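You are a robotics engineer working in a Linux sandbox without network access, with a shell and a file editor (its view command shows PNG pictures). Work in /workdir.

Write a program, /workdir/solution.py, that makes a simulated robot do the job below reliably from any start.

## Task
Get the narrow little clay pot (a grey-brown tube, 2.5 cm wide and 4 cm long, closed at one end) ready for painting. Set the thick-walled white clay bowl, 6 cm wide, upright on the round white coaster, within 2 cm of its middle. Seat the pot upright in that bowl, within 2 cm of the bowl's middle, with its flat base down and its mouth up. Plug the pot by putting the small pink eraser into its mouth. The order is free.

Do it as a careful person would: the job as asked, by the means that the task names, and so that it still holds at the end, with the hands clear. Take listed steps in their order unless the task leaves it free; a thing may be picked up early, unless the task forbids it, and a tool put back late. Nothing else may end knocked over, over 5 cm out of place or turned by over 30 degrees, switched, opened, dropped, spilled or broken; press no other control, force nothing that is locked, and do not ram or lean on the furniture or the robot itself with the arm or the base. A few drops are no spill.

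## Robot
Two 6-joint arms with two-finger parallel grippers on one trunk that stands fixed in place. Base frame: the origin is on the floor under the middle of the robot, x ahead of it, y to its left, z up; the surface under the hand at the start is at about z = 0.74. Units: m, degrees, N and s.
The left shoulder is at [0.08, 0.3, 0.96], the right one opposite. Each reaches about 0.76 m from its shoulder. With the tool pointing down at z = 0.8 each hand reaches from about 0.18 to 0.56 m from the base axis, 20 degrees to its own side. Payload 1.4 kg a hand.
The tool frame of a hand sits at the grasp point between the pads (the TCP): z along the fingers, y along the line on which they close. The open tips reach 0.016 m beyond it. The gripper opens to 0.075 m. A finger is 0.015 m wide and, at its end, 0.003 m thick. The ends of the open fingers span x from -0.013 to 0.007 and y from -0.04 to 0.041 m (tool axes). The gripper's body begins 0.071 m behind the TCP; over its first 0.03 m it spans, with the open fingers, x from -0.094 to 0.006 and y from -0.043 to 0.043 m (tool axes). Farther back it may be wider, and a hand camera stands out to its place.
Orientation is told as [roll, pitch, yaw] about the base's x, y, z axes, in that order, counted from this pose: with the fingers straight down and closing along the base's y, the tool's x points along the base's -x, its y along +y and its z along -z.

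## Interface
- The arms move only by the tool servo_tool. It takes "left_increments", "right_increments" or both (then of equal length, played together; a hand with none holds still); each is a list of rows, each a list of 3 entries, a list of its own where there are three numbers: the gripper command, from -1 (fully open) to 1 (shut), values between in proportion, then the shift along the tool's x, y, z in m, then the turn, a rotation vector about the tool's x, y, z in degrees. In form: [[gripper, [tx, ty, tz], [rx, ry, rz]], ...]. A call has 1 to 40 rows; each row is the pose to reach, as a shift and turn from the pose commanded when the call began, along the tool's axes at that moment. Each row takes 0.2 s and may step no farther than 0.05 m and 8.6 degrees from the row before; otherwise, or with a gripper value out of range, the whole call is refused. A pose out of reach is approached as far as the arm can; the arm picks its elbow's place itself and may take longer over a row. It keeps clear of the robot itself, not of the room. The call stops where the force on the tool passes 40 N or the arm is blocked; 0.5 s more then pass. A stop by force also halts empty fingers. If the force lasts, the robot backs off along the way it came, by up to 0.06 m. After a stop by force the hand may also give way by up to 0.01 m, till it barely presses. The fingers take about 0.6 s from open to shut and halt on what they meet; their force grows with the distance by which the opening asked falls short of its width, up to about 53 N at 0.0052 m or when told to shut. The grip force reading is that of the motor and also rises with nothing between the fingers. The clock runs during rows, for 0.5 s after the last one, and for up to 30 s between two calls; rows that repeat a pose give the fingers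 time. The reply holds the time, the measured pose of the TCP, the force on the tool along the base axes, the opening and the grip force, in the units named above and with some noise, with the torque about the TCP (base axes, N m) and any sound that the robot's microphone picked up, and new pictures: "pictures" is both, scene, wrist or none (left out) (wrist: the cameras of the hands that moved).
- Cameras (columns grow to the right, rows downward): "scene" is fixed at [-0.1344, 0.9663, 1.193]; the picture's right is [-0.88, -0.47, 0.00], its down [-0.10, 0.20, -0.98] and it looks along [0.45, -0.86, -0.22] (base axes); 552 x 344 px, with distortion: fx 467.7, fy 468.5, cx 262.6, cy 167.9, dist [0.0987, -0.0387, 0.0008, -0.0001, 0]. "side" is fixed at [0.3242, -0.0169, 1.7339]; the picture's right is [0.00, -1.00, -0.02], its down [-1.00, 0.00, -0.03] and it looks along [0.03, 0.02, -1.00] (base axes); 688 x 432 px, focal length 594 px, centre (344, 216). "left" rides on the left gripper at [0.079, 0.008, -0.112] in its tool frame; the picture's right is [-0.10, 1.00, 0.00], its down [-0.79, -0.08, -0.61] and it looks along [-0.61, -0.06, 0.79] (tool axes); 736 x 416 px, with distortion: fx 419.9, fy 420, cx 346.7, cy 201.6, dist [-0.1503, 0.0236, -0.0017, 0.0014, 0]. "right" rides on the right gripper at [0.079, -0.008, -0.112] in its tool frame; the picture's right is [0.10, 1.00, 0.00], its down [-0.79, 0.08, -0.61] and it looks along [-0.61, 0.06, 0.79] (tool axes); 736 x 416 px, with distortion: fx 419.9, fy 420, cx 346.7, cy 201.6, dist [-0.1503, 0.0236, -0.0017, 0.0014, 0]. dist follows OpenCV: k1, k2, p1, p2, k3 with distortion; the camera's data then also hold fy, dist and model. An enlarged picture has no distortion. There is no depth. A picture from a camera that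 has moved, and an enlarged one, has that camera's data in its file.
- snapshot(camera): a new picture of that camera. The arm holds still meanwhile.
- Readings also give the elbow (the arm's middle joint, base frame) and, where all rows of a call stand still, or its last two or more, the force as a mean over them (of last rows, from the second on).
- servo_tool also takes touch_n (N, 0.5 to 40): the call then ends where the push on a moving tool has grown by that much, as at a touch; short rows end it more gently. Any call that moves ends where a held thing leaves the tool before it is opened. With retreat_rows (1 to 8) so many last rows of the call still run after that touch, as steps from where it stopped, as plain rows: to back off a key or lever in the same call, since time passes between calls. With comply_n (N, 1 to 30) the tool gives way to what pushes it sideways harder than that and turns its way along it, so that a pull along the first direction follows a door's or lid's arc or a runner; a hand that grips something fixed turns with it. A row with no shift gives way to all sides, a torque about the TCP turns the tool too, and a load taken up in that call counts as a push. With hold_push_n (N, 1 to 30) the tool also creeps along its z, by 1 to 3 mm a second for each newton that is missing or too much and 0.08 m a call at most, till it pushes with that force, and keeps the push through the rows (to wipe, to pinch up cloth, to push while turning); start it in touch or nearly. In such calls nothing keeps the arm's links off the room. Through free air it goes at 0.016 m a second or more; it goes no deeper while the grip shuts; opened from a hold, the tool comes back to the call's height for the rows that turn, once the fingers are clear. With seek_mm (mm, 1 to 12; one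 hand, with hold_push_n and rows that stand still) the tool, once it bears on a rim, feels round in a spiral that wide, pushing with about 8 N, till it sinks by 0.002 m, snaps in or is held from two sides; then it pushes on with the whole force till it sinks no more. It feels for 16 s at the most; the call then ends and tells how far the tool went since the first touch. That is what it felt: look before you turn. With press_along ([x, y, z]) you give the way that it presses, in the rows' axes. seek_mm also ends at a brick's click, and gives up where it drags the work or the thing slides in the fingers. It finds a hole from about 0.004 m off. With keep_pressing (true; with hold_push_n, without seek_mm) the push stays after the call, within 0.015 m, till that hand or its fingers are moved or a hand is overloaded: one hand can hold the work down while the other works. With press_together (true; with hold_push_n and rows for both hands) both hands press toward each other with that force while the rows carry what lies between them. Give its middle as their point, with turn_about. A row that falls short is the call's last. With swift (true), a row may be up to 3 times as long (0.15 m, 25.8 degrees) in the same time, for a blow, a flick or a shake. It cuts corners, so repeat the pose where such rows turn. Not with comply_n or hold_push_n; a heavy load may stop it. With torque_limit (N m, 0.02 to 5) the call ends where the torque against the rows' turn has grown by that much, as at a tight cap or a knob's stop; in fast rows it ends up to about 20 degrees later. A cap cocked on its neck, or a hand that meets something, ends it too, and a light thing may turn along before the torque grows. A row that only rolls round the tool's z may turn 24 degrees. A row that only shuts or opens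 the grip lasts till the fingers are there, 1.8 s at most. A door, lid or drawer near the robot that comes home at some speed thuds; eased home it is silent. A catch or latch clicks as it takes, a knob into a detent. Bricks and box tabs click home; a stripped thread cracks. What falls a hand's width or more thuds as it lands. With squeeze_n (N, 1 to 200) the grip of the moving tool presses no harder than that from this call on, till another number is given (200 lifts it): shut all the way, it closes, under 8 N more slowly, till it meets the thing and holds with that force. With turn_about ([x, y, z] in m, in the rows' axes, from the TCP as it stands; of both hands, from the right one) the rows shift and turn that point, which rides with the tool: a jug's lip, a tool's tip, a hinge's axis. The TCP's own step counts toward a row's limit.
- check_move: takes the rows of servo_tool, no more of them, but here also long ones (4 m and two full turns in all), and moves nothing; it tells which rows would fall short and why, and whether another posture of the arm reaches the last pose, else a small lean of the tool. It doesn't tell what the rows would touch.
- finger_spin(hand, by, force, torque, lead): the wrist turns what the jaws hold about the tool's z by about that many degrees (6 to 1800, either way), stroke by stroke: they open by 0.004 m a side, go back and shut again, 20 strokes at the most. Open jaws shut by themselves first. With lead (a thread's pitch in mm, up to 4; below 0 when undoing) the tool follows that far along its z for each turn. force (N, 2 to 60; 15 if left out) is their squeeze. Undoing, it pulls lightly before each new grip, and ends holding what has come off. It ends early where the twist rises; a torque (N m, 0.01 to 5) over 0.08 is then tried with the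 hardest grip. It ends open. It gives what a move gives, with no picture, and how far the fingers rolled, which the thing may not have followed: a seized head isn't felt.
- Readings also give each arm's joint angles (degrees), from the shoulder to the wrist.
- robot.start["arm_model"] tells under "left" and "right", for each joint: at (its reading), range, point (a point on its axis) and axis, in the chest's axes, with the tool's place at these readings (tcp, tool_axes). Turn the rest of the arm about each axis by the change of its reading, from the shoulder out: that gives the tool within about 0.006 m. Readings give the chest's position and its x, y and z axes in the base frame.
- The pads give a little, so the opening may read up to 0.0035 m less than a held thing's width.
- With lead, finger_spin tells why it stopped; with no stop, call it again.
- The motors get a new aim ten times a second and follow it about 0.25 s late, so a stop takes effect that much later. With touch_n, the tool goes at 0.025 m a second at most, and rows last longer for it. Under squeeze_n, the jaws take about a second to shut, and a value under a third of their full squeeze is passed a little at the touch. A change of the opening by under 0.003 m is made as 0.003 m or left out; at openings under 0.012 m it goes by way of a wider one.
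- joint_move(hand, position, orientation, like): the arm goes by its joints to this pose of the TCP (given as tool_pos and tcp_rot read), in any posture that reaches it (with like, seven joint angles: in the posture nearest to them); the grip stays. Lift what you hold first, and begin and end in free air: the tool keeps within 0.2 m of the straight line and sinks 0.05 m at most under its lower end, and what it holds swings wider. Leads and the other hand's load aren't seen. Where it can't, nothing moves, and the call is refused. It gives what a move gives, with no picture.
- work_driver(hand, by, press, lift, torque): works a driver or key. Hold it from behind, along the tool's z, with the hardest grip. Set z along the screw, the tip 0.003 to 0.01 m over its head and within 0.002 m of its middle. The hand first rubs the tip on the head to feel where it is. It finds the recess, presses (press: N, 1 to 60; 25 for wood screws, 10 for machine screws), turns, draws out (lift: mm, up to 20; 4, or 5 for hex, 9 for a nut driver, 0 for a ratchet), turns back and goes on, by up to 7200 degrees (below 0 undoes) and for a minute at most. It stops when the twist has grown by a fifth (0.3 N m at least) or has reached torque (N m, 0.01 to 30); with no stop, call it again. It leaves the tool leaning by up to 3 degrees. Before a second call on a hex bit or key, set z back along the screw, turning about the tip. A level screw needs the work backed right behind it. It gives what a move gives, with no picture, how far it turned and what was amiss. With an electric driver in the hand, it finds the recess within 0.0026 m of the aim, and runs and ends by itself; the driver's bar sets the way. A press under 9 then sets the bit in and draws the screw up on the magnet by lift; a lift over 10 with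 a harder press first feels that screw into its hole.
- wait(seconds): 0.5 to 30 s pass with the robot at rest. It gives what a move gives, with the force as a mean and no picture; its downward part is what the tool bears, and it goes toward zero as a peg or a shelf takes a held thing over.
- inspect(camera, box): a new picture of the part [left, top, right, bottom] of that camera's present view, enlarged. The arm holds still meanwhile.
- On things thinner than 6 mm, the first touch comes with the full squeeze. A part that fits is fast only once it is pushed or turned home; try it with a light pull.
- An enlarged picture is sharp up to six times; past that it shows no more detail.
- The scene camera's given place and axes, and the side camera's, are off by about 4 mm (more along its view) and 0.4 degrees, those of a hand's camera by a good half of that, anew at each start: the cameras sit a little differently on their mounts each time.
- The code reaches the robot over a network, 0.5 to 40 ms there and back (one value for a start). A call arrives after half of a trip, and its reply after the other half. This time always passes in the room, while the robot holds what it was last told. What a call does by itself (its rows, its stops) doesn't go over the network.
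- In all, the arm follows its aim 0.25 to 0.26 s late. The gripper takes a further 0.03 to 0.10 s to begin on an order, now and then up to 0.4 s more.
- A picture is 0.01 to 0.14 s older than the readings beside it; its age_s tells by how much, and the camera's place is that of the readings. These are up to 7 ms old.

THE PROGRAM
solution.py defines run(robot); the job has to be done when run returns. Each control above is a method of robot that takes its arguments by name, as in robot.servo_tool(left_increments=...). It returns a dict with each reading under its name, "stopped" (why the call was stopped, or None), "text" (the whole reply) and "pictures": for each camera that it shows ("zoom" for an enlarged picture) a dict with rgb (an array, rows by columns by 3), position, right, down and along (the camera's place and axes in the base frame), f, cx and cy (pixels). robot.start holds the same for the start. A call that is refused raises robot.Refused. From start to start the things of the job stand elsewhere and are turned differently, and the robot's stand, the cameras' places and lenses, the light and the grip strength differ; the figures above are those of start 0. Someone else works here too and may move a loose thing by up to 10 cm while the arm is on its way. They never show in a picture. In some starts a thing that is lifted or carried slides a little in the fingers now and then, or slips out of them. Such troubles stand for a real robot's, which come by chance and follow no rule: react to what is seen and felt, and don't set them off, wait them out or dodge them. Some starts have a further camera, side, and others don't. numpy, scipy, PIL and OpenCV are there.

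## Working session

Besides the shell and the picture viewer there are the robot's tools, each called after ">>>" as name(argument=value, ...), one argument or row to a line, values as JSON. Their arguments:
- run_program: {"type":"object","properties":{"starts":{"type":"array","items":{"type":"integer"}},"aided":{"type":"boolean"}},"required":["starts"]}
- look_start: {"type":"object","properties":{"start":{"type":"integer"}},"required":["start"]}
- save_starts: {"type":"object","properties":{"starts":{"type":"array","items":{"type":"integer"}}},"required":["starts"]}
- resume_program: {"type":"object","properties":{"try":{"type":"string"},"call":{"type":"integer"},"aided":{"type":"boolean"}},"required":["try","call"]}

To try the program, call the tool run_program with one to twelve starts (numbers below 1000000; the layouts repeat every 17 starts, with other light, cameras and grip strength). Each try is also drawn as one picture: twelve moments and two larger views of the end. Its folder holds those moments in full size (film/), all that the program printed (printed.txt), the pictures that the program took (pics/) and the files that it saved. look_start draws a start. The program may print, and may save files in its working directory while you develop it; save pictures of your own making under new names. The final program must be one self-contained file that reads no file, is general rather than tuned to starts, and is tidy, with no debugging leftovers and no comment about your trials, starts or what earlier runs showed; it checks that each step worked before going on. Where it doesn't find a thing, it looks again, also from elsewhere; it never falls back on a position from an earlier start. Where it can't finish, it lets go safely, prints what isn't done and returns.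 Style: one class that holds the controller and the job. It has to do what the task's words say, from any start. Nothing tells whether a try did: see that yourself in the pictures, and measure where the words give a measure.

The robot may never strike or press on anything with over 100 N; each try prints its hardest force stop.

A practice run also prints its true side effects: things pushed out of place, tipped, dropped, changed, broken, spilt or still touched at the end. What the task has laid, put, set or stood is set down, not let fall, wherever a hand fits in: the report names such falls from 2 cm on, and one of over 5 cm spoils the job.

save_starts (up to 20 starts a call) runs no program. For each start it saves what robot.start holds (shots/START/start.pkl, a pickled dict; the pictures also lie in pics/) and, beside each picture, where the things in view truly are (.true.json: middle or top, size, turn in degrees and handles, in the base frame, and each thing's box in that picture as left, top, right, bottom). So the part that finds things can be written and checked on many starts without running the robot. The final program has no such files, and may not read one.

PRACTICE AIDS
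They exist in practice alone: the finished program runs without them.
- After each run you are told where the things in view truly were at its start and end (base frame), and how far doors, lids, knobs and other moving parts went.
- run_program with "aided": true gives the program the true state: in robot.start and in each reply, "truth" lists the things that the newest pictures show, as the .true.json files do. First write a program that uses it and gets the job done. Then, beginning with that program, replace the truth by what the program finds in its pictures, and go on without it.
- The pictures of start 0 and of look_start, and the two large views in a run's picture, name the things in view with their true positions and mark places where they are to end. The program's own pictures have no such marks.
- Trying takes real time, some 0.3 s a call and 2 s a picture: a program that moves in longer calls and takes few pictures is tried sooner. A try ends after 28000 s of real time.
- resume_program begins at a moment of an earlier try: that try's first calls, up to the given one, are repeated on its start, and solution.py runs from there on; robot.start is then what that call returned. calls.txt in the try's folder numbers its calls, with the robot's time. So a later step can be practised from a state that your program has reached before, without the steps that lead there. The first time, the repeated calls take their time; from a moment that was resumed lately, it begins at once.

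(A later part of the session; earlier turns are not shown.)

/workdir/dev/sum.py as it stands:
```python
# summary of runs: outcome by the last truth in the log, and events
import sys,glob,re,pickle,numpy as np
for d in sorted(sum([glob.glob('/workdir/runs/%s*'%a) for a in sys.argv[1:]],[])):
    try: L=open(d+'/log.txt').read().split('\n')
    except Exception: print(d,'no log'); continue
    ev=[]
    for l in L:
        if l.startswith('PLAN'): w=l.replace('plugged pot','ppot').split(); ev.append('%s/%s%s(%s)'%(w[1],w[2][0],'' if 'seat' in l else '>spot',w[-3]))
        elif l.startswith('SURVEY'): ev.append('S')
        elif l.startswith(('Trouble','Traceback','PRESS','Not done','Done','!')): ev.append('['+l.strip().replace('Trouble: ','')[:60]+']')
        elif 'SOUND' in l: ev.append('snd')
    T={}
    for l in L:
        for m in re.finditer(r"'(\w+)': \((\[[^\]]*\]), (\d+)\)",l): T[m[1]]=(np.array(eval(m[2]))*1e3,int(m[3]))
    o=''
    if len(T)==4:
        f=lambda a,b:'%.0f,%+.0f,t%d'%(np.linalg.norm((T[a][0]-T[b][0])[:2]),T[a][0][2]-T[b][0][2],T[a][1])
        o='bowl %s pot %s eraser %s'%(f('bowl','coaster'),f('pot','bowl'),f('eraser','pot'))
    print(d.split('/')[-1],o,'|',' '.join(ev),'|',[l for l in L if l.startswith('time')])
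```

>>> run_program(
  starts=[26,27,28,29,30,32,33,34],
  aided=true,
)

```text
start 26: the program ran to its end; ended at 683 s after 482 calls; force stops 0; side effects: none; picture: runs/025_start26/film.png
truly, at the start (base frame, m): clay pinch bowl middle [0.628, 0.062, 0.751], turned 96.0 degrees; round clay coaster middle [0.554, -0.102, 0.744], turned -14.0 degrees; tall clay pot middle [0.561, -0.172, 0.76], turned -71.0 degrees; pink eraser middle [0.59, 0.122, 0.753], turned 179.0 degrees; sanding sponge middle [0.543, 0.223, 0.753]; terracotta clay pack middle [0.56, -0.25, 0.755], turned -90.0 degrees; yellow slip cup middle [0.635, -0.271, 0.756], turned -90.0 degrees; emery cloth middle [0.641, 0.3, 0.743], its own corners [[0.591, 0.326, 0.755], [0.547, 0.254, 0.744], [0.758, 0.287, 0.745], [0.724, 0.334, 0.74]], 100% lying open; front end flap middle [0.668, -0.391, 0.892], turned to 22.0 degrees (shut -90.0, open 22.0); round sponge middle [0.583, -0.501, 0.754]; paper towel middle [0.606, 0.096, 0.74], its own corners [[0.533, 0.175, 0.74], [0.541, -0.008, 0.74], [0.696, 0.004, 0.74], [0.66, 0.216, 0.74]], 100% lying open; lump of soft clay middle [0.52, 0.585, 0.766]; pink sponge middle [0.7, 0.385, 0.756]; canvas board middle [0.545, 0.58, 0.746], turned -90.0 degrees; clay stopper middle [0.561, 0.023, 0.748], turned -90.0 degrees; clay pack middle [0.728, -0.384, 0.774], turned -85.0 degrees
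truly, at the end (base frame, m): clay pinch bowl middle [0.557, -0.1, 0.757], turned 89.0 degrees; round clay coaster middle [0.556, -0.1, 0.744], turned -14.0 degrees; tall clay pot middle [0.558, -0.1, 0.777], turned 17.0 degrees; pink eraser middle [0.558, -0.099, 0.789], turned -90.0 degrees; terracotta clay pack middle [0.56, -0.25, 0.755], turned -90.0 degrees; sanding sponge middle [0.543, 0.223, 0.753]; front end flap middle [0.668, -0.391, 0.892], turned to 22.0 degrees (shut -90.0, open 22.0); round sponge middle [0.583, -0.501, 0.754]; yellow slip cup middle [0.635, -0.271, 0.756], turned -90.0 degrees; emery cloth middle [0.641, 0.3, 0.743], its own corners [[0.591, 0.326, 0.755], [0.547, 0.254, 0.744], [0.758, 0.287, 0.745], [0.724, 0.334, 0.74]], 100% lying open; pink sponge middle [0.7, 0.385, 0.756]; paper towel middle [0.606, 0.096, 0.74], its own corners [[0.533, 0.175, 0.74], [0.541, -0.008, 0.74], [0.696, 0.004, 0.74], [0.66, 0.216, 0.74]], 100% lying open; clay pack middle [0.728, -0.384, 0.774], turned -85.0 degrees
truly, parts that move: front end flap turns from -90 (shut) to 22 (open) degrees: 22 at the start, 22 to 22 on the way, 22 at the end; near side flap turns from -90 (shut) to 78 (open) degrees: 78 at the start, 78 to 78 on the way, 78 at the end
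FAULT mode ('coaster', 'far')
FAULT ['coaster'] [ 0.1 63.8]
Trouble: the coaster was not where it had been
Done.
time 1113 cpu 251

start 27: the program ran to its end; ended at 564 s after 389 calls; force stops 0; side effects: none; picture: runs/025_start27/film.png
truly, at the start (base frame, m): clay pinch bowl middle [0.425, 0.221, 0.751], turned 114.0 degrees; round clay coaster middle [0.401, -0.001, 0.744], turned 90.0 degrees; tall clay pot middle [0.411, -0.069, 0.76], turned -75.0 degrees; pink eraser middle [0.491, 0.224, 0.753], turned -25.0 degrees; front end flap middle [0.518, -0.291, 0.892], turned to 22.0 degrees (shut -90.0, open 22.0); sanding sponge middle [0.393, 0.323, 0.753]; round sponge middle [0.433, -0.401, 0.754]; paper towel middle [0.456, 0.196, 0.74], its own corners [[0.383, 0.275, 0.74], [0.391, 0.092, 0.74], [0.546, 0.104, 0.74], [0.51, 0.316, 0.74]], 100% lying open; emery cloth middle [0.491, 0.4, 0.743], its own corners [[0.441, 0.426, 0.755], [0.397, 0.354, 0.744], [0.608, 0.387, 0.745], [0.574, 0.434, 0.74]], 100% lying open; terracotta clay pack middle [0.41, -0.15, 0.755], turned -90.0 degrees; yellow slip cup middle [0.485, -0.171, 0.756], turned -90.0 degrees; clay pack middle [0.578, -0.284, 0.774], turned -85.0 degrees; clay stopper middle [0.411, 0.123, 0.748], turned -90.0 degrees; paper towel middle [0.462, 0.136, 0.741], its own corners [[0.378, 0.27, 0.741], [0.402, -0.038, 0.74], [0.581, 0.043, 0.74], [0.542, 0.281, 0.741]], 100% lying open; steel modelling tool middle [0.556, 0.181, 0.743], turned 91.0 degrees; small clay dish middle [0.46, 0.097, 0.747], turned -90.0 degrees
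truly, at the end (base frame, m): clay pinch bowl middle [0.401, -0.001, 0.757], turned -57.0 degrees; round clay coaster middle [0.401, 0.0, 0.744], turned 88.0 degrees; tall clay pot middle [0.4, 0.0, 0.778], turned -22.0 degrees; pink eraser middle [0.4, 0.0, 0.792], turned -57.0 degrees; front end flap middle [0.518, -0.291, 0.892], turned to 22.0 degrees (shut -90.0, open 22.0); sanding sponge middle [0.393, 0.323, 0.753]; round sponge middle [0.433, -0.401, 0.754]; emery cloth middle [0.491, 0.4, 0.743], its own corners [[0.441, 0.426, 0.755], [0.397, 0.354, 0.744], [0.608, 0.387, 0.745], [0.574, 0.434, 0.74]], 100% lying open; terracotta clay pack middle [0.41, -0.15, 0.755], turned -90.0 degrees; paper towel middle [0.456, 0.196, 0.74], its own corners [[0.383, 0.275, 0.74], [0.392, 0.093, 0.74], [0.546, 0.104, 0.74], [0.51, 0.316, 0.74]], 100% lying open; yellow slip cup middle [0.485, -0.171, 0.756], turned -90.0 degrees; clay pack middle [0.578, -0.284, 0.774], turned -85.0 degrees; clay stopper middle [0.411, 0.123, 0.748], turned -90.0 degrees; far side flap middle [0.658, -0.357, 0.894], turned to 26.0 degrees (shut -90.0, open 26.0); pink sponge middle [0.55, 0.485, 0.756]; paper towel middle [0.463, 0.137, 0.741], its own corners [[0.379, 0.27, 0.74], [0.402, -0.035, 0.74], [0.581, 0.043, 0.74], [0.542, 0.281, 0.741]], 100% lying open
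truly, parts that move: front end flap turns from -90 (shut) to 22 (open) degrees: 22 at the start, 22 to 22 on the way, 22 at the end; far side flap turns from -90 (shut) to 26 (open) degrees: 26 at the start, 26 to 26 on the way, 26 at the end; near side flap turns from -90 (shut) to 78 (open) degrees: 78 at the start, 78 to 78 on the way, 78 at the end
FAULT mode ('pot', 'far')
FAULT ['pot'] [86.7  1.5]
Trouble: the pot was not where it had been
Done.
time 978 cpu 218

start 28: the program ran to its end; ended at 687 s after 440 calls; force stops 0; side effects: none; picture: runs/025_start28/film.png
truly, at the start (base frame, m): clay pinch bowl middle [0.664, 0.271, 0.751], turned -166.0 degrees; round clay coaster middle [0.544, -0.007, 0.744], turned 40.0 degrees; tall clay pot middle [0.562, -0.066, 0.76], turned -84.0 degrees; pink eraser middle [0.662, 0.139, 0.753], turned 146.0 degrees; sanding sponge middle [0.543, 0.323, 0.753]; round sponge middle [0.583, -0.401, 0.754]; terracotta clay pack middle [0.56, -0.15, 0.755], turned -90.0 degrees; front end flap middle [0.668, -0.291, 0.892], turned to 22.0 degrees (shut -90.0, open 22.0); paper towel middle [0.606, 0.196, 0.74], its own corners [[0.533, 0.275, 0.74], [0.541, 0.092, 0.74], [0.696, 0.104, 0.74], [0.66, 0.316, 0.74]], 100% lying open; clay stopper middle [0.561, 0.123, 0.748], turned -90.0 degrees; emery cloth middle [0.641, 0.4, 0.743], its own corners [[0.591, 0.426, 0.755], [0.547, 0.354, 0.744], [0.758, 0.387, 0.745], [0.724, 0.434, 0.74]], 100% lying open; yellow slip cup middle [0.635, -0.171, 0.756], turned -90.0 degrees; paper towel middle [0.612, 0.136, 0.741], its own corners [[0.529, 0.27, 0.74], [0.552, -0.038, 0.74], [0.731, 0.043, 0.74], [0.692, 0.281, 0.74]], 100% lying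 open; small clay dish middle [0.61, 0.097, 0.747], turned -90.0 degrees; clay pack middle [0.728, -0.284, 0.774], turned -85.0 degrees; steel modelling tool middle [0.706, 0.181, 0.743], turned 91.0 degrees
truly, at the end (base frame, m): clay pinch bowl middle [0.545, -0.004, 0.757], turned 152.0 degrees; round clay coaster middle [0.546, -0.007, 0.744], turned 39.0 degrees; tall clay pot middle [0.546, -0.004, 0.778], turned -59.0 degrees; pink eraser middle [0.546, -0.004, 0.789], turned 86.0 degrees; sanding sponge middle [0.543, 0.323, 0.753]; round sponge middle [0.583, -0.401, 0.754]; front end flap middle [0.668, -0.291, 0.892], turned to 22.0 degrees (shut -90.0, open 22.0); terracotta clay pack middle [0.56, -0.15, 0.755], turned -90.0 degrees; emery cloth middle [0.641, 0.4, 0.743], its own corners [[0.591, 0.426, 0.755], [0.547, 0.354, 0.744], [0.758, 0.387, 0.745], [0.724, 0.434, 0.74]], 100% lying open; clay stopper middle [0.561, 0.123, 0.748], turned -90.0 degrees; paper towel middle [0.606, 0.196, 0.74], its own corners [[0.533, 0.275, 0.74], [0.541, 0.092, 0.74], [0.696, 0.104, 0.74], [0.66, 0.316, 0.74]], 100% lying open; yellow slip cup middle [0.635, -0.171, 0.756], turned -90.0 degrees; paper towel middle [0.612, 0.136, 0.741], its own corners [[0.529, 0.27, 0.74], [0.552, -0.038, 0.74], [0.731, 0.043, 0.74], [0.692, 0.281, 0.741]], 100% lying open; clay pack middle [0.728, -0.284, 0.774], turned -85.0 degrees; lump of soft clay middle [0.52, 0.685, 0.766]
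truly, parts that move: front end flap turns from -90 (shut) to 22 (open) degrees: 22 at the start, 22 to 22 on the way, 22 at the end; near side flap turns from -90 (shut) to 78 (open) degrees: 78 at the start, 78 to 78 on the way, 78 at the end; far side flap turns from -90 (shut) to 26 (open) degrees: 26 at the start, 26 to 26 on the way, 26 at the end
FAULT mode ('stack', 'far')
Trouble: the eraser was not where it had been
Trouble: the eraser was not where it had been
FAULT ['bowl', 'coaster'] [39.8 32.7]
Trouble: the bowl was not where it had been
Done.
time 1116 cpu 310

start 29: the program ran to its end; ended at 446 s after 305 calls; force stops 0; side effects: none; picture: runs/025_start29/film.png
truly, at the start (base frame, m): clay pinch bowl middle [0.448, 0.234, 0.751], turned 69.0 degrees; round clay coaster middle [0.438, 0.06, 0.744], turned 42.0 degrees; tall clay pot middle [0.469, 0.003, 0.752], turned -5.0 degrees; pink eraser middle [0.58, 0.168, 0.753], turned -56.0 degrees; sanding sponge middle [0.443, 0.373, 0.753]; round sponge middle [0.483, -0.351, 0.754]; front end flap middle [0.568, -0.241, 0.892], turned to 22.0 degrees (shut -90.0, open 22.0); paper towel middle [0.506, 0.246, 0.74], its own corners [[0.433, 0.325, 0.74], [0.441, 0.142, 0.74], [0.596, 0.154, 0.74], [0.56, 0.366, 0.74]], 100% lying open; clay stopper middle [0.461, 0.173, 0.748], turned -90.0 degrees; paper towel middle [0.512, 0.186, 0.741], its own corners [[0.428, 0.32, 0.74], [0.452, 0.012, 0.74], [0.631, 0.093, 0.74], [0.592, 0.331, 0.741]], 100% lying open; small clay dish middle [0.51, 0.147, 0.747], turned -90.0 degrees; terracotta clay pack middle [0.46, -0.1, 0.755], turned -90.0 degrees; emery cloth middle [0.541, 0.45, 0.743], its own corners [[0.491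, 0.476, 0.755], [0.447, 0.404, 0.744], [0.658, 0.437, 0.745], [0.624, 0.484, 0.74]], 100% lying open; steel modelling tool middle [0.606, 0.231, 0.743], turned 91.0 degrees; yellow slip cup middle [0.535, -0.121, 0.756], turned -90.0 degrees; clay pack middle [0.628, -0.234, 0.774], turned -85.0 degrees
truly, at the end (base frame, m): clay pinch bowl middle [0.437, 0.06, 0.757], turned 7.0 degrees; round clay coaster middle [0.438, 0.06, 0.744], turned 42.0 degrees; tall clay pot middle [0.437, 0.06, 0.778], turned -169.0 degrees; pink eraser middle [0.438, 0.059, 0.792], turned -131.0 degrees; sanding sponge middle [0.443, 0.373, 0.753]; round sponge middle [0.483, -0.351, 0.754]; front end flap middle [0.568, -0.241, 0.892], turned to 22.0 degrees (shut -90.0, open 22.0); paper towel middle [0.506, 0.246, 0.74], its own corners [[0.433, 0.325, 0.74], [0.441, 0.142, 0.74], [0.596, 0.154, 0.74], [0.56, 0.366, 0.74]], 100% lying open; clay stopper middle [0.461, 0.173, 0.748], turned -90.0 degrees; emery cloth middle [0.541, 0.45, 0.743], its own corners [[0.491, 0.476, 0.755], [0.447, 0.404, 0.744], [0.658, 0.437, 0.745], [0.624, 0.484, 0.74]], 100% lying open; paper towel middle [0.512, 0.186, 0.741], its own corners [[0.429, 0.32, 0.74], [0.452, 0.012, 0.74], [0.631, 0.093, 0.74], [0.592, 0.331, 0.741]], 100% lying open; small clay dish middle [0.51, 0.147, 0.747], turned -90.0 degrees; terracotta clay pack middle [0.46, -0.1, 0.755], turned -90.0 degrees; steel modelling tool middle [0.606, 0.231, 0.743], turned 91.0 degrees; yellow slip cup middle [0.535, -0.121, 0.756], turned -90.0 degrees; clay pack middle [0.628, -0.234, 0.774], turned -85.0 degrees
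truly, parts that move: front end flap turns from -90 (shut) to 22 (open) degrees: 22 at the start, 22 to 22 on the way, 22 at the end; far side flap turns from -90 (shut) to 26 (open) degrees: 26 at the start, 26 to 26 on the way, 26 at the end; near side flap turns from -90 (shut) to 78 (open) degrees: 78 at the start, 78 to 78 on the way, 78 at the end
FAULT mode ('first', 'far')
FAULT ['pot'] [20.4 63.1]
Trouble: the pot was not where it had been
Done.
time 931 cpu 214

start 30: the program ran to its end; ended at 476 s after 333 calls; force stops 0; side effects: none; picture: runs/025_start30/film.png
truly, at the start (base frame, m): clay pinch bowl middle [0.467, 0.112, 0.751], turned -90.0 degrees; round clay coaster middle [0.495, -0.015, 0.744], turned -90.0 degrees; tall clay pot middle [0.458, -0.097, 0.753], turned -170.0 degrees; pink eraser middle [0.535, 0.14, 0.753], turned -91.0 degrees; sanding sponge middle [0.443, 0.273, 0.753]; terracotta clay pack middle [0.46, -0.2, 0.755], turned -90.0 degrees; front end flap middle [0.568, -0.341, 0.892], turned to 22.0 degrees (shut -90.0, open 22.0); emery cloth middle [0.541, 0.35, 0.743], its own corners [[0.491, 0.376, 0.755], [0.447, 0.304, 0.744], [0.658, 0.337, 0.745], [0.624, 0.384, 0.74]], 100% lying open; yellow slip cup middle [0.535, -0.221, 0.756], turned -90.0 degrees; round sponge middle [0.483, -0.451, 0.754]; paper towel middle [0.506, 0.146, 0.74], its own corners [[0.433, 0.225, 0.74], [0.441, 0.042, 0.74], [0.596, 0.054, 0.74], [0.56, 0.266, 0.74]], 100% lying open; clay pack middle [0.628, -0.334, 0.774], turned -85.0 degrees; clay stopper middle [0.461, 0.073, 0.748], turned -90.0 degrees; pink sponge middle [0.6, 0.435, 0.756]; paper towel middle [0.512, 0.086, 0.741], its own corners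 [[0.429, 0.22, 0.74], [0.452, -0.088, 0.74], [0.631, -0.007, 0.74], [0.592, 0.231, 0.741]], 100% lying open; steel modelling tool middle [0.606, 0.131, 0.743], turned 91.0 degrees
truly, at the end (base frame, m): clay pinch bowl middle [0.497, -0.016, 0.757], turned -1.0 degrees; round clay coaster middle [0.498, -0.015, 0.744], turned -89.0 degrees; tall clay pot middle [0.496, -0.016, 0.778], turned 160.0 degrees; pink eraser middle [0.497, -0.016, 0.791], turned -144.0 degrees; front end flap middle [0.568, -0.341, 0.892], turned to 22.0 degrees (shut -90.0, open 22.0); sanding sponge middle [0.443, 0.273, 0.753]; terracotta clay pack middle [0.46, -0.2, 0.755], turned -90.0 degrees; round sponge middle [0.483, -0.451, 0.754]; emery cloth middle [0.541, 0.35, 0.743], its own corners [[0.491, 0.376, 0.755], [0.447, 0.304, 0.744], [0.658, 0.337, 0.745], [0.624, 0.384, 0.74]], 100% lying open; yellow slip cup middle [0.535, -0.221, 0.756], turned -90.0 degrees; paper towel middle [0.506, 0.146, 0.74], its own corners [[0.433, 0.225, 0.74], [0.441, 0.042, 0.74], [0.596, 0.054, 0.74], [0.56, 0.266, 0.74]], 100% lying open; clay pack middle [0.628, -0.334, 0.774], turned -85.0 degrees; pink sponge middle [0.6, 0.435, 0.756]; lump of soft clay middle [0.42, 0.635, 0.766]; clay stopper middle [0.461, 0.073, 0.748], turned -90.0 degrees; near side flap middle [0.689, -0.226, 0.871], turned to 78.0 degrees (shut -90.0, open 78.0)
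truly, parts that move: front end flap turns from -90 (shut) to 22 (open) degrees: 22 at the start, 22 to 22 on the way, 22 at the end; near side flap turns from -90 (shut) to 78 (open) degrees: 78 at the start, 78 to 78 on the way, 78 at the end; far side flap turns from -90 (shut) to 26 (open) degrees: 26 at the start, 26 to 26 on the way, 26 at the end
FAULT mode ('coaster', 'near')
FAULT ['coaster'] [12.  11.1]
Trouble: the coaster was not where it had been
Done.
time 889 cpu 187

start 32: the program ran to its end; ended at 574 s after 382 calls; force stops 0; side effects: none; picture: runs/025_start32/film.png
truly, at the start (base frame, m): clay pinch bowl middle [0.604, 0.087, 0.751], turned -43.0 degrees; round clay coaster middle [0.505, -0.136, 0.744], turned -147.0 degrees; tall clay pot middle [0.553, -0.193, 0.752], turned -144.0 degrees; pink eraser middle [0.635, -0.006, 0.753], turned 26.0 degrees; terracotta clay pack middle [0.51, -0.3, 0.755], turned -90.0 degrees; sanding sponge middle [0.493, 0.173, 0.753]; yellow slip cup middle [0.585, -0.321, 0.756], turned -90.0 degrees; emery cloth middle [0.591, 0.25, 0.743], its own corners [[0.541, 0.276, 0.755], [0.497, 0.204, 0.744], [0.708, 0.237, 0.745], [0.674, 0.284, 0.74]], 100% lying open; front end flap middle [0.618, -0.441, 0.892], turned to 22.0 degrees (shut -90.0, open 22.0); lump of soft clay middle [0.47, 0.535, 0.766]; canvas board middle [0.495, 0.53, 0.746], turned -90.0 degrees; pink sponge middle [0.65, 0.335, 0.756]; clay roller middle [0.555, 0.53, 0.765], turned -90.0 degrees; round sponge middle [0.533, -0.551, 0.754]; steel pottery rib middle [0.625, -0.139, 0.741], turned -90.0 degrees; clay coil middle [0.608, -0.109, 0.745], turned -132.0 degrees
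truly, at the end (base frame, m): clay pinch bowl middle [0.504, -0.136, 0.757], turned -72.0 degrees; round clay coaster middle [0.505, -0.137, 0.744], turned -147.0 degrees; tall clay pot middle [0.504, -0.136, 0.778], turned -160.0 degrees; pink eraser middle [0.504, -0.136, 0.79], turned 40.0 degrees; terracotta clay pack middle [0.51, -0.3, 0.755], turned -90.0 degrees; front end flap middle [0.618, -0.441, 0.892], turned to 22.0 degrees (shut -90.0, open 22.0); sanding sponge middle [0.493, 0.173, 0.753]; yellow slip cup middle [0.585, -0.321, 0.756], turned -90.0 degrees; emery cloth middle [0.591, 0.25, 0.743], its own corners [[0.541, 0.276, 0.755], [0.497, 0.204, 0.744], [0.708, 0.237, 0.745], [0.674, 0.284, 0.74]], 100% lying open; round sponge middle [0.533, -0.551, 0.754]; pink sponge middle [0.65, 0.335, 0.756]; clay pack middle [0.678, -0.434, 0.774], turned -85.0 degrees; near side flap middle [0.739, -0.326, 0.871], turned to 78.0 degrees (shut -90.0, open 78.0); clay stopper middle [0.511, -0.027, 0.748], turned -90.0 degrees; clay coil middle [0.608, -0.109, 0.745], turned -132.0 degrees; steel pottery rib middle [0.626, -0.139, 0.741], turned -90.0 degrees
truly, parts that move: front end flap turns from -90 (shut) to 22 (open) degrees: 22 at the start, 22 to 22 on the way, 22 at the end; near side flap turns from -90 (shut) to 78 (open) degrees: 78 at the start, 78 to 78 on the way, 78 at the end; far side flap turns from -90 (shut) to 26 (open) degrees: 26 at the start, 26 to 26 on the way, 26 at the end
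FAULT mode ('pot', 'near')
FAULT ['pot'] [21.4 -8.9]
Trouble: the pot was not where it had been
Done.
time 1001 cpu 231

start 33: the program ran to its end; ended at 679 s after 456 calls; force stops 0; side effects: none; picture: runs/025_start33/film.png
truly, at the start (base frame, m): clay pinch bowl middle [0.507, 0.167, 0.751], turned 39.0 degrees; round clay coaster middle [0.535, -0.026, 0.744], turned 88.0 degrees; tall clay pot middle [0.507, -0.097, 0.753], turned -169.0 degrees; pink eraser middle [0.622, 0.086, 0.753], turned -3.0 degrees; sanding sponge middle [0.493, 0.273, 0.753]; terracotta clay pack middle [0.51, -0.2, 0.755], turned -90.0 degrees; front end flap middle [0.618, -0.341, 0.892], turned to 22.0 degrees (shut -90.0, open 22.0); emery cloth middle [0.591, 0.35, 0.743], its own corners [[0.541, 0.376, 0.755], [0.497, 0.304, 0.744], [0.708, 0.337, 0.745], [0.674, 0.384, 0.74]], 100% lying open; round sponge middle [0.533, -0.451, 0.754]; yellow slip cup middle [0.585, -0.221, 0.756], turned -90.0 degrees; paper towel middle [0.556, 0.146, 0.74], its own corners [[0.483, 0.225, 0.74], [0.491, 0.042, 0.74], [0.646, 0.054, 0.74], [0.61, 0.266, 0.74]], 100% lying open; clay stopper middle [0.511, 0.073, 0.748], turned -90.0 degrees; clay pack middle [0.678, -0.334, 0.774], turned -85.0 degrees; pink sponge middle [0.65, 0.435, 0.756]; paper towel middle [0.562, 0.086, 0.741], its own corners [[0.478, 0.22, 0.741], [0.502, -0.088, 0.74], [0.681, -0.007, 0.74], [0.642, 0.231, 0.741]], 100% lying open; small clay dish middle [0.56, 0.047, 0.747], turned -90.0 degrees
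truly, at the end (base frame, m): clay pinch bowl middle [0.543, -0.025, 0.757], turned 84.0 degrees; round clay coaster middle [0.539, -0.025, 0.744], turned 90.0 degrees; tall clay pot middle [0.543, -0.025, 0.778], turned 99.0 degrees; pink eraser middle [0.543, -0.024, 0.792], turned -43.0 degrees; sanding sponge middle [0.493, 0.273, 0.753]; front end flap middle [0.618, -0.341, 0.892], turned to 22.0 degrees (shut -90.0, open 22.0); terracotta clay pack middle [0.51, -0.2, 0.755], turned -90.0 degrees; round sponge middle [0.533, -0.451, 0.754]; emery cloth middle [0.591, 0.35, 0.743], its own corners [[0.541, 0.376, 0.755], [0.497, 0.304, 0.744], [0.708, 0.337, 0.745], [0.674, 0.384, 0.74]], 100% lying open; yellow slip cup middle [0.585, -0.221, 0.756], turned -90.0 degrees; paper towel middle [0.556, 0.146, 0.74], its own corners [[0.483, 0.225, 0.74], [0.491, 0.042, 0.74], [0.646, 0.054, 0.74], [0.61, 0.266, 0.74]], 100% lying open; lump of soft clay middle [0.47, 0.635, 0.766]; clay stopper middle [0.511, 0.073, 0.748], turned -90.0 degrees; pink sponge middle [0.65, 0.435, 0.756]; canvas board middle [0.495, 0.63, 0.746], turned -90.0 degrees; clay pack middle [0.678, -0.334, 0.774], turned -85.0 degrees
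truly, parts that move: front end flap turns from -90 (shut) to 22 (open) degrees: 22 at the start, 22 to 22 on the way, 22 at the end; near side flap turns from -90 (shut) to 78 (open) degrees: 78 at the start, 78 to 78 on the way, 78 at the end; far side flap turns from -90 (shut) to 26 (open) degrees: 26 at the start, 26 to 26 on the way, 26 at the end
FAULT mode ('stack', 'near')
FAULT ['bowl', 'coaster'] [ 8.4 10.8]
Trouble: the bowl was not where it had been
Done.
time 1121 cpu 248

start 34: the program ran to its end; ended at 451 s after 293 calls; force stops 0; side effects: none; picture: runs/025_start34/film.png
truly, at the start (base frame, m): clay pinch bowl middle [0.467, 0.112, 0.751], turned -90.0 degrees; round clay coaster middle [0.495, -0.015, 0.744], turned -90.0 degrees; tall clay pot middle [0.458, -0.097, 0.753], turned -170.0 degrees; pink eraser middle [0.535, 0.14, 0.753], turned -91.0 degrees; sanding sponge middle [0.443, 0.273, 0.753]; terracotta clay pack middle [0.46, -0.2, 0.755], turned -90.0 degrees; front end flap middle [0.568, -0.341, 0.892], turned to 22.0 degrees (shut -90.0, open 22.0); yellow slip cup middle [0.535, -0.221, 0.756], turned -90.0 degrees; emery cloth middle [0.541, 0.35, 0.743], its own corners [[0.491, 0.376, 0.755], [0.447, 0.304, 0.744], [0.658, 0.337, 0.745], [0.624, 0.384, 0.74]], 100% lying open; round sponge middle [0.483, -0.451, 0.754]; paper towel middle [0.506, 0.146, 0.74], its own corners [[0.433, 0.225, 0.74], [0.441, 0.042, 0.74], [0.596, 0.054, 0.74], [0.56, 0.266, 0.74]], 100% lying open; clay pack middle [0.628, -0.334, 0.774], turned -85.0 degrees; pink sponge middle [0.6, 0.435, 0.756]; clay stopper middle [0.461, 0.073, 0.748], turned -90.0 degrees; paper towel middle [0.512, 0.086, 0.741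], its own corners [[0.429, 0.22, 0.74], [0.452, -0.088, 0.74], [0.631, -0.007, 0.74], [0.592, 0.231, 0.741]], 100% lying open; near side flap middle [0.689, -0.226, 0.871], turned to 78.0 degrees (shut -90.0, open 78.0)
truly, at the end (base frame, m): clay pinch bowl middle [0.492, -0.019, 0.757], turned -100.0 degrees; round clay coaster middle [0.493, -0.02, 0.744], turned -80.0 degrees; tall clay pot middle [0.492, -0.02, 0.778], turned -156.0 degrees; pink eraser middle [0.492, -0.02, 0.791], turned -119.0 degrees; front end flap middle [0.568, -0.341, 0.892], turned to 22.0 degrees (shut -90.0, open 22.0); sanding sponge middle [0.443, 0.273, 0.753]; terracotta clay pack middle [0.46, -0.2, 0.755], turned -90.0 degrees; round sponge middle [0.483, -0.451, 0.754]; emery cloth middle [0.541, 0.35, 0.743], its own corners [[0.491, 0.376, 0.755], [0.447, 0.304, 0.744], [0.658, 0.337, 0.745], [0.624, 0.384, 0.74]], 100% lying open; yellow slip cup middle [0.535, -0.221, 0.756], turned -90.0 degrees; clay pack middle [0.628, -0.334, 0.774], turned -85.0 degrees; paper towel middle [0.506, 0.146, 0.74], its own corners [[0.433, 0.225, 0.74], [0.441, 0.042, 0.74], [0.596, 0.054, 0.74], [0.56, 0.266, 0.74]], 100% lying open; pink sponge middle [0.6, 0.435, 0.756]; clay stopper middle [0.461, 0.073, 0.748], turned -90.0 degrees; near side flap middle [0.689, -0.226, 0.871], turned to 78.0 degrees (shut -90.0, open 78.0); far side flap middle [0.708, -0.407, 0.894], turned to 26.0 degrees (shut -90.0, open 26.0)
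truly, parts that move: front end flap turns from -90 (shut) to 22 (open) degrees: 22 at the start, 22 to 22 on the way, 22 at the end; near side flap turns from -90 (shut) to 78 (open) degrees: 78 at the start, 78 to 78 on the way, 78 at the end; far side flap turns from -90 (shut) to 26 (open) degrees: 26 at the start, 26 to 26 on the way, 26 at the end
FAULT mode ('first', 'near')
FAULT ['pot'] [20.   1.4]
Trouble: the pot was not where it had been
Trouble: the bowl slipped from the fingers
Done.
time 907 cpu 212
```

```bash
cd /workdir; python dev/sum.py 025; grep -n -B14 -A8 "Trouble: the eraser" runs/025_start28/log.txt | cut -c1-230; grep -n -B12 -A22 "Trouble: the bowl sl" runs/025_start34/log.txt | cut -c1-200; grep SEAT runs/025*/log.txt | cut -c10-200
```

```text
025_start26 bowl 1,+13,t0 pot 1,+20,t6 eraser 1,+12,t5 | S eraser/l>spot(0.80) eraser/r(1.18) bowl/l(0.10) [the coaster was not where it had been] S bowl/l(0.69) ppot/r(0.28) ppot/r(1.21) ppot/r(1.21) ppot/r(1.20) ppot/r(1.19) [Done.] | ['time 1113 cpu 251']
025_start27 bowl 1,+13,t0 pot 1,+21,t1 eraser 0,+14,t1 | S eraser/l(1.20) eraser/l(1.05) [the pot was not where it had been] S pot/l>spot(0.42) eraser/r(0.85) bowl/l(1.17) ppot/r(1.22) ppot/r(1.23) [Done.] | ['time 978 cpu 218']
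025_start28 bowl 3,+13,t0 pot 1,+21,t1 eraser 0,+11,t1 | S pot/l>spot(0.33) eraser/l(0.66) [the eraser was not where it had been] S eraser/l(0.28) [the eraser was not where it had been] S eraser/l(0.23) bowl/l(0.93) ppot/l(1.03) [the bowl was not where it had been] S ppot/l(1.17) ppot/r(1.17) [Done.] | ['time 1116 cpu 310']
025_start29 bowl 1,+13,t0 pot 0,+21,t2 eraser 1,+14,t3 | S pot/l>spot(0.51) [the pot was not where it had been] S pot/l>spot(0.59) pot/l>spot(0.83) eraser/l(0.69) bowl/l(1.20) ppot/l(1.26) [Done.] | ['time 931 cpu 214']
025_start30 bowl 1,+13,t0 pot 1,+21,t3 eraser 1,+13,t4 | S pot/r>spot(0.57) eraser/l(0.80) bowl/l(0.89) [the coaster was not where it had been] S bowl/l(1.07) ppot/r(1.19) ppot/r(1.18) [Done.] | ['time 889 cpu 187']
025_start32 bowl 1,+13,t0 pot 0,+21,t1 eraser 0,+12,t1 | S pot/r>spot(0.48) pot/r>spot(0.86) eraser/l>spot(0.75) eraser/r(1.16) [the pot was not where it had been] S eraser/r(0.56) bowl/l(0.36) ppot/r(1.22) [Done.] | ['time 1001 cpu 231']
025_start33 bowl 4,+13,t0 pot 0,+21,t2 eraser 1,+14,t2 | S pot/l>spot(0.36) eraser/l(0.62) bowl/l(0.31) ppot/l(1.19) [the bowl was not where it had been] S ppot/l(1.19) ppot/r(1.18) ppot/r(1.18) ppot/r(1.18) ppot/r(1.18) [Done.] | ['time 1121 cpu 248']
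025_start34 bowl 1,+13,t0 pot 1,+21,t1 eraser 0,+13,t1 | S pot/l>spot(0.58) [the pot was not where it had been] S pot/r>spot(0.53) eraser/l(0.93) bowl/l(0.94) [the bowl slipped from the fingers] S bowl/r(0.92) ppot/l(1.21) [Done.] | ['time 907 cpu 212']
49-  glide r to [ 330. -340.  240.] by [-199.9 -301.5   91.3] miss [ 1.1 -0.4  0.4] 0.6 F [ 2.6 -0.4  0. ] w 74.6  
50-  fingers l 32.0 -> 31.4 force 0.1 
51-  glide l to [667.3 127.9  69.3] by [ 80.6 -39.9  -8.7] miss [ 4.4 -0.7  7.4] 0.9 F [ 4.3 -1.2  0.6] w 31.4  
52-  settle l by [-4.4  0.7 -7.4] miss [-0.3  1.3 -0. ] 0.8 calls 1
53-   look l [-0.6 -0.4  0.1] 0.3 
54-    fit#10 eraser share 0.94 n 60 moved [-0.4  0.1  0.1] turned 0.1 tilt 0.1 base [673.5 125.6   0.1]
55-  glide l to [666.9 128.   42.7] by [  0.5  -0.8 -26.7] miss [-2.2  1.  -2.2] 0.6 F [1.8 0.  3.1] w 31.4  
56-  settle l by [  0.5  -0.8 -26.7] miss [-2.2  1.  -2.2] 0.6 calls 1
57-   look l [0.3 0.  0.2] 0.1 
58-    fit#11 eraser share 0.94 n 41 moved [ 0.3 -0.   0.1] turned 0.0 tilt 0.0 base [673.9 125.6   0.1]
59-  glide l to [667.2 128.   24.8] by [  2.2  -1.1 -16. ] miss [-0.2  0.5  0.4] 0.2 F [-6.1  1.8  1.7] w 31.4  
60-  settle l by [  2.2  -1.1 -16. ] miss [-0.2  0.5  0.4] 0.2 calls 1
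61-   look l [0.  0.3 0.3] 0.1 
62-    fit#12 eraser share 0.00 n 0 moved [0. 0. 0.] turned 0.0 tilt 0.0 base [673.9 125.6   0. ]
63:Trouble: the eraser was not where it had been
64-  glide l to [667.  128.7  70.4] by [ 0.  0. 45.] miss [-2.  -0.2 -4.1] 0.3 F [-0.1  0.9 -1.3] w 31.4  
65-   find bowl True | 0.65-0.05 n730 [679 258 749] t1 | 0.31-0.14 n722 [543 311 756] t0 | 0.30-0.15 n741 [573 310 756] t0
66-   find coaster True | 0.57-0.03 n909 [552 -17 743] t1 | 0.27-0.20 n885 [684 257 743] t1 | 0.24-0.20 n643 [682 249 743] t2
67-   find pot True | 0.62-0.06 n935 [594 162 760] t1 | 0.46-0.21 n928 [594 161 759] t178 | 0.46-0.27 n636 [590 321 752] t90
68-   plug top None
69-   find eraser True | 0.84-0.10 n429 [673 125 751] t0 | 0.56-0.21 n448 [678 124 747] t90 | 0.51-0.21 n448 [675 125 747] t90
70-SURVEY {'bowl': array([679.1, 258.6, 749.6]), 'coaster': array([552.3, -17.2, 743.5]), 'pot': array([594.5, 162.8, 760.5]), 'eraser': array([673.9, 125.6, 751.9])} seats {'left': array([ 2. , -0.5, -0.6]), 'right': array([ 3.8,
71-PLAN eraser left lean 45 z [0.62, -0.35, -0.7] -> seat v 0.28 t 204
72-  glide r to [ 330. -340.  240.] by [-190.   -62.8  -21.5] miss [-0.2  0.   2.6] 0.5 F [ 5.6 -0.4  2.1] w 74.9  
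73-  fingers l 32.0 -> 32.0 force 0.2 
74-  glide l to [667.7 129.1  69.4] by [ 148.  -148.1 -190.4] miss [-0.9  1.1  0.6] 0.3 F [-6.   1.   0.8] w 32.0  
75-   look l [-0.3  0.3 -0. ] 0.1 
76-    fit#13 eraser share 0.94 n 60 moved [-0.4  0.1  0.1] turned 0.1 tilt 0.1 base [673.5 125.7   0.1]
77-  glide l to [667.4 129.3  42.8] by [  0.9  -1.3 -27.2] miss [-1.3  1.2 -1.4] 0.7 F [-9.5  1.9  1.5] w 32.0  
78-  settle l by [  0.9  -1.3 -27.2] miss [-1.3  1.2 -1.4] 0.7 calls 1
79-   look l [-0.  -0.1  0.2] 0.0 
80-    fit#14 eraser share 0.96 n 52 moved [0.1 0.  0.1] turned 0.0 tilt 0.0 base [673.6 125.8   0.1]
81-  glide l to [667.5 129.3  24.8] by [  1.3  -1.1 -16.9] miss [-0.2  0.8 -0.5] 0.0 F [ 4.2 -1.8  1.2] w 32.0  
82-  settle l by [  1.3  -1.1 -16.9] miss [-0.2  0.8 -0.5] 0.0 calls 1
83-   look l [-0.5 -0.1 -0.8] 0.1 
84-    fit#15 eraser share 0.96 n 11 moved [0.1 0.  0. ] turned 0.0 tilt 0.0 base [673.7 125.8   0. ]
85:Trouble: the eraser was not where it had been
86-  glide l to [666.8 130.   68.5] by [ 0.  0. 45.] miss [-0.4  0.5 -3.9] 0.2 F [ 0.4 -0.8 -1.7] w 32.0  
87-   find bowl True | 0.64-0.05 n732 [679 258 749] t1 | 0.32-0.16 n757 [543 311 756] t0 | 0.30-0.16 n707 [573 311 756] t0
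88-   find coaster True | 0.57-0.03 n909 [552 -17 743] t1 | 0.29-0.20 n870 [683 256 743] t1 | 0.26-0.22 n854 [774 240 743] t0
89-   find pot True | 0.62-0.08 n942 [594 162 760] t1 | 0.45-0.23 n990 [594 161 759] t178 | 0.49-0.27 n567 [591 321 752] t90
90-   plug top None
91-   find eraser True | 0.83-0.10 n429 [673 125 751] t0 | 0.57-0.26 n448 [679 124 746] t90 | 0.52-0.26 n447 [675 125 746] t90
92-SURVEY {'bowl': array([679. , 258.5, 749.6]), 'coaster': array([552.3, -17.3, 743.5]), 'pot': array([594.5, 162.9, 760.5]), 'eraser': array([673.8, 125.6, 751.9])} seats {'left': array([ 2. , -0.5, -0.6]), 'right': array([ 3.8,
93-PLAN eraser left lean 50 z [0.72, 0.26, -0.64] -> seat v 0.23 t 278
108-  glide l to [472.9 109.1  20.6] by [ -0.6   0.6 -17.7] miss [-1.1  0.3 -0.5] 0.4 F [-1.7 -0.2  1.8] w 73.3  
109-  settle l by [ -0.6   0.6 -17.7] miss [-1.1  0.3 -0.5] 0.4 calls 1
110-   look l [-0.1  0.1 -0. ] 0.0 
111-    fit#27 bowl share 0.67 n 109 moved [-0.  -0.  -0.2] turned 0.4 tilt 0.4 base [472.7 104.5  -0.2]
112-  fingers l 0.0 -> 56.8 force 15.5 
113-  glide l to [471.6 109.7  40.9] by [ 0.  0. 20.] miss [ 0.2 -0.2 -0. ] 0.1 F [ 0.1 -0.2 -1.8] w 56.8  
114- PICKED
115-   look l [-0.  -0.  -0.1] 0.0 {'bowl': ([0.465, 0.112, 0.771], 0), 'eraser': ([0.563, 0.073, 0.774], 0)}
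116-    fit#28 bowl share 0.68 n 98 moved [-0.2 -0.6 -0.8] turned 1.1 tilt 1.7 base [471.2 103.9  18.9]
117-  dest coaster [499.5 -23.4 746.4] score 1.11 z [0.16, -0.41, -0.9] free 5.1
118-  glide l to [471.7 109.5  50.8] by [ 0.  0. 10.] miss [-1.   0.2 -0.8] 0.4 F [ 3.1  0.  -2.9] w 56.8  
119-  glide l to [497.4 -17.6  51.2] by [  26.7 -127.2    1.2] miss [2.5 0.9 1.4] 0.4 F [-1.9  1.6 -1.9] w 32.9 stopped in row 9 (left hand): the held thing left the tool; the commanded pose is now th
120:Trouble: the bowl slipped from the fingers
121-  fingers l 47.9 -> 48.5 force 0.1 
122-  glide l to [500.1 -15.8  97.7] by [ 0.  0. 45.] miss [ 0.5  0.2 -0.3] 0.2 F [ 0.  -0.4 -2. ] w 48.5  
123-   find bowl True | 0.62-0.04 n774 [493   6 756] t1 | 0.53-0.16 n775 [495   3 750] t1 | 0.27-0.15 n727 [465 266 756] t0
124-   find coaster True | 0.46-0.10 n664 [497 -28 743] t1 | 0.21-0.20 n626 [501   6 743] t1 | 0.20-0.20 n665 [498  16 743] t0
125-   find plugged pot True | 0.52-0.04 n772 [569  63 764] t0 | 0.42-0.24 n870 [423 257 751] t90 | 0.38-0.20 n632 [483 270 752] t90
126-   plug top 41.5
127-SURVEY {'bowl': array([493.4,   6.6, 755.7]), 'coaster': array([497.9, -28.6, 743.4]), 'plugged pot': array([569.4,  63.7, 764.4])} seats {'left': array([-2.4, -1.7,  1.9]), 'right': array([ 0.9, 
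128-PLAN bowl right lean 30 z [0.13, 0.4, -0.91] -> seat v 0.92 t 296
129-  glide l to [330. 340. 240.] by [-188.6   65.4  -21.4] miss [-0.8  0.5  1.7] 0.6 F [3.1 0.  1.6] w 74.9  
130-  fingers r 73.2 -> 74.7 force 0.0 
131-  glide r to [492.    2.3 141.5] by [ -28.2  274.4 -117.2] miss [-0.8  0.7 -2. ] 0.2 F [-5.3 -3.8 -0.8] w 74.7  
132-  glide r to [492.    2.3  71.5] by [  0.8  -0.7 -68. ] miss [-1.1  0.6 -0.4] 0.2 F [-0.1 -0.2  2.2] w 74.7  
133-   look r [ 0.3 -0.2  0.1] 0.2 {'bowl': ([0.488, 0.014, 0.757], 5), 'coaster': ([0.494, -0.021, 0.744], 0)}
134-    fit#29 bowl share 0.70 n 117 moved [-0.2 -0.5  0. ] turned 0.2 tilt 5.1 base [492.7   5.3   5.8]
135-  glide r to [491.8   1.9  44.5] by [  0.6  -0.8 -26.7] miss [-0.9  0.1 -0.4] 0.3 F [0.  0.2 1.3] w 74.7  
136-  settle r by [  0.6  -0.8 -26.7] miss [-0.9  0.1 -0.4] 0.3 calls 1
137-   look r [-0.2  0.1 -0. ] 0.0 
138-    fit#30 bowl share 0.68 n 110 moved [0.1 0.1 0.1] turned 0.2 tilt 5.3 base [492.9   5.3   5.9]
139-  glide r to [491.8   2.   26.6] by [  1.2  -0.1 -17.5] miss [-0.5 -0.7 -1. ] 0.2 F [ 0.7 -0.3  2.4] w 74.7  
140-  settle r by [  1.2  -0.1 -17.5] miss [-0.5 -0.7 -1. ] 0.2 calls 1
141-   look r [-0.1  0.5  0.2] 0.0 
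142-    fit#31 bowl share 0.73 n 106 moved [-0.1  0.4  0. ] turned 0.4 tilt 5.6 base [492.7   5.6   5.9]
start26/log.txt: SEAT used [0. 0. 0.] base [-0.7 -1.2  9.8] lean [9.  3.9] true tilt 11 bowl yaw 89.0
start26/log.txt: SEAT used [3. 0. 0.] base [-0.3 -0.8 10.2] lean [9.2 3.8] true tilt 11 bowl yaw 89.0
start26/log.txt: SEAT used [3.  0.5 0. ] base [-0.7 -1.4  9.8] lean [8.2 5.2] true tilt 10 bowl yaw 89.0
start26/log.txt: SEAT used [3.  0.5 0. ] base [-0.3 -2.1 10.1] lean [9.6 5.6] true tilt 11 bowl yaw 89.0
start26/log.txt: SEAT used [ 3.  -0.4  0. ] base [ 0.1 -1.3 10.1] lean [3.2 4.6] true tilt 6 bowl yaw 89.0
start27/log.txt: SEAT used [0. 0. 0.] base [-0.2  1.1  9.9] lean [-4.7 -9. ] true tilt 10 bowl yaw -57.0
start27/log.txt: SEAT used [-2.1 -2.1  0. ] base [-1.5 -0.1 11.1] lean [1.4 0.5] true tilt 1 bowl yaw -57.0
start28/log.txt: SEAT used [0. 0. 0.] base [-0.  -0.2 10.8] lean [3.9 8.5] true tilt 11 bowl yaw 152.0
start28/log.txt: SEAT used [1.3 2.7 0. ] base [-0.1  2.8 11.3] lean [0.6 0.6] true tilt 1 bowl yaw 152.0
start29/log.txt: SEAT used [0. 0. 0.] base [109.   12.5  11.9] lean [-28.3 -49.7] true tilt 89 bowl yaw 69.0
start29/log.txt: SEAT used [0. 0. 0.] base [-0.4  0.3 11.2] lean [ 0.1 -2. ] true tilt 2 bowl yaw 7.0
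start30/log.txt: SEAT used [0. 0. 0.] base [-1.1  0.1 11.2] lean [-0.7 -8.7] true tilt 12 bowl yaw -2.0
start30/log.txt: SEAT used [-1.3 -2.7  0. ] base [-1.6 -1.4 11.2] lean [3.2 1.2] true tilt 3 bowl yaw -1.0
start32/log.txt: SEAT used [0. 0. 0.] base [-100.1  -90.8   11.9] lean [-49.2  29.3] true tilt 90 bowl yaw -43.0
start32/log.txt: SEAT used [0. 0. 0.] base [-0.8 -0.9 10.5] lean [-0.7  1.1] true tilt 1 bowl yaw -72.0
start33/log.txt: SEAT used [0. 0. 0.] base [-0.9 -0.6  9.9] lean [10.1  1.8] true tilt 11 bowl yaw 83.0
start33/log.txt: SEAT used [ 3. -0.  0.] base [-0.6 -1.2  9.6] lean [9.1 6.2] true tilt 11 bowl yaw 83.0
start33/log.txt: SEAT used [2.8 0.9 0. ] base [-0.4 -1.   9.5] lean [8.4 6.1] true tilt 11 bowl yaw 83.0
start33/log.txt: SEAT used [2.8 1.1 0. ] base [-0.6 -1.1  9.6] lean [8.9 6. ] true tilt 11 bowl yaw 84.0
start33/log.txt: SEAT used [2.8 1.  0. ] base [ 0.7  0.2 10.2] lean [0.8 1.7] true tilt 2 bowl yaw 84.0
start34/log.txt: SEAT used [0. 0. 0.] base [-1.5 -1.4 11.2] lean [-0.2 -0.4] true tilt 1 bowl yaw -100.0
```

View /workdir/runs/025_start28/fits0.jpg

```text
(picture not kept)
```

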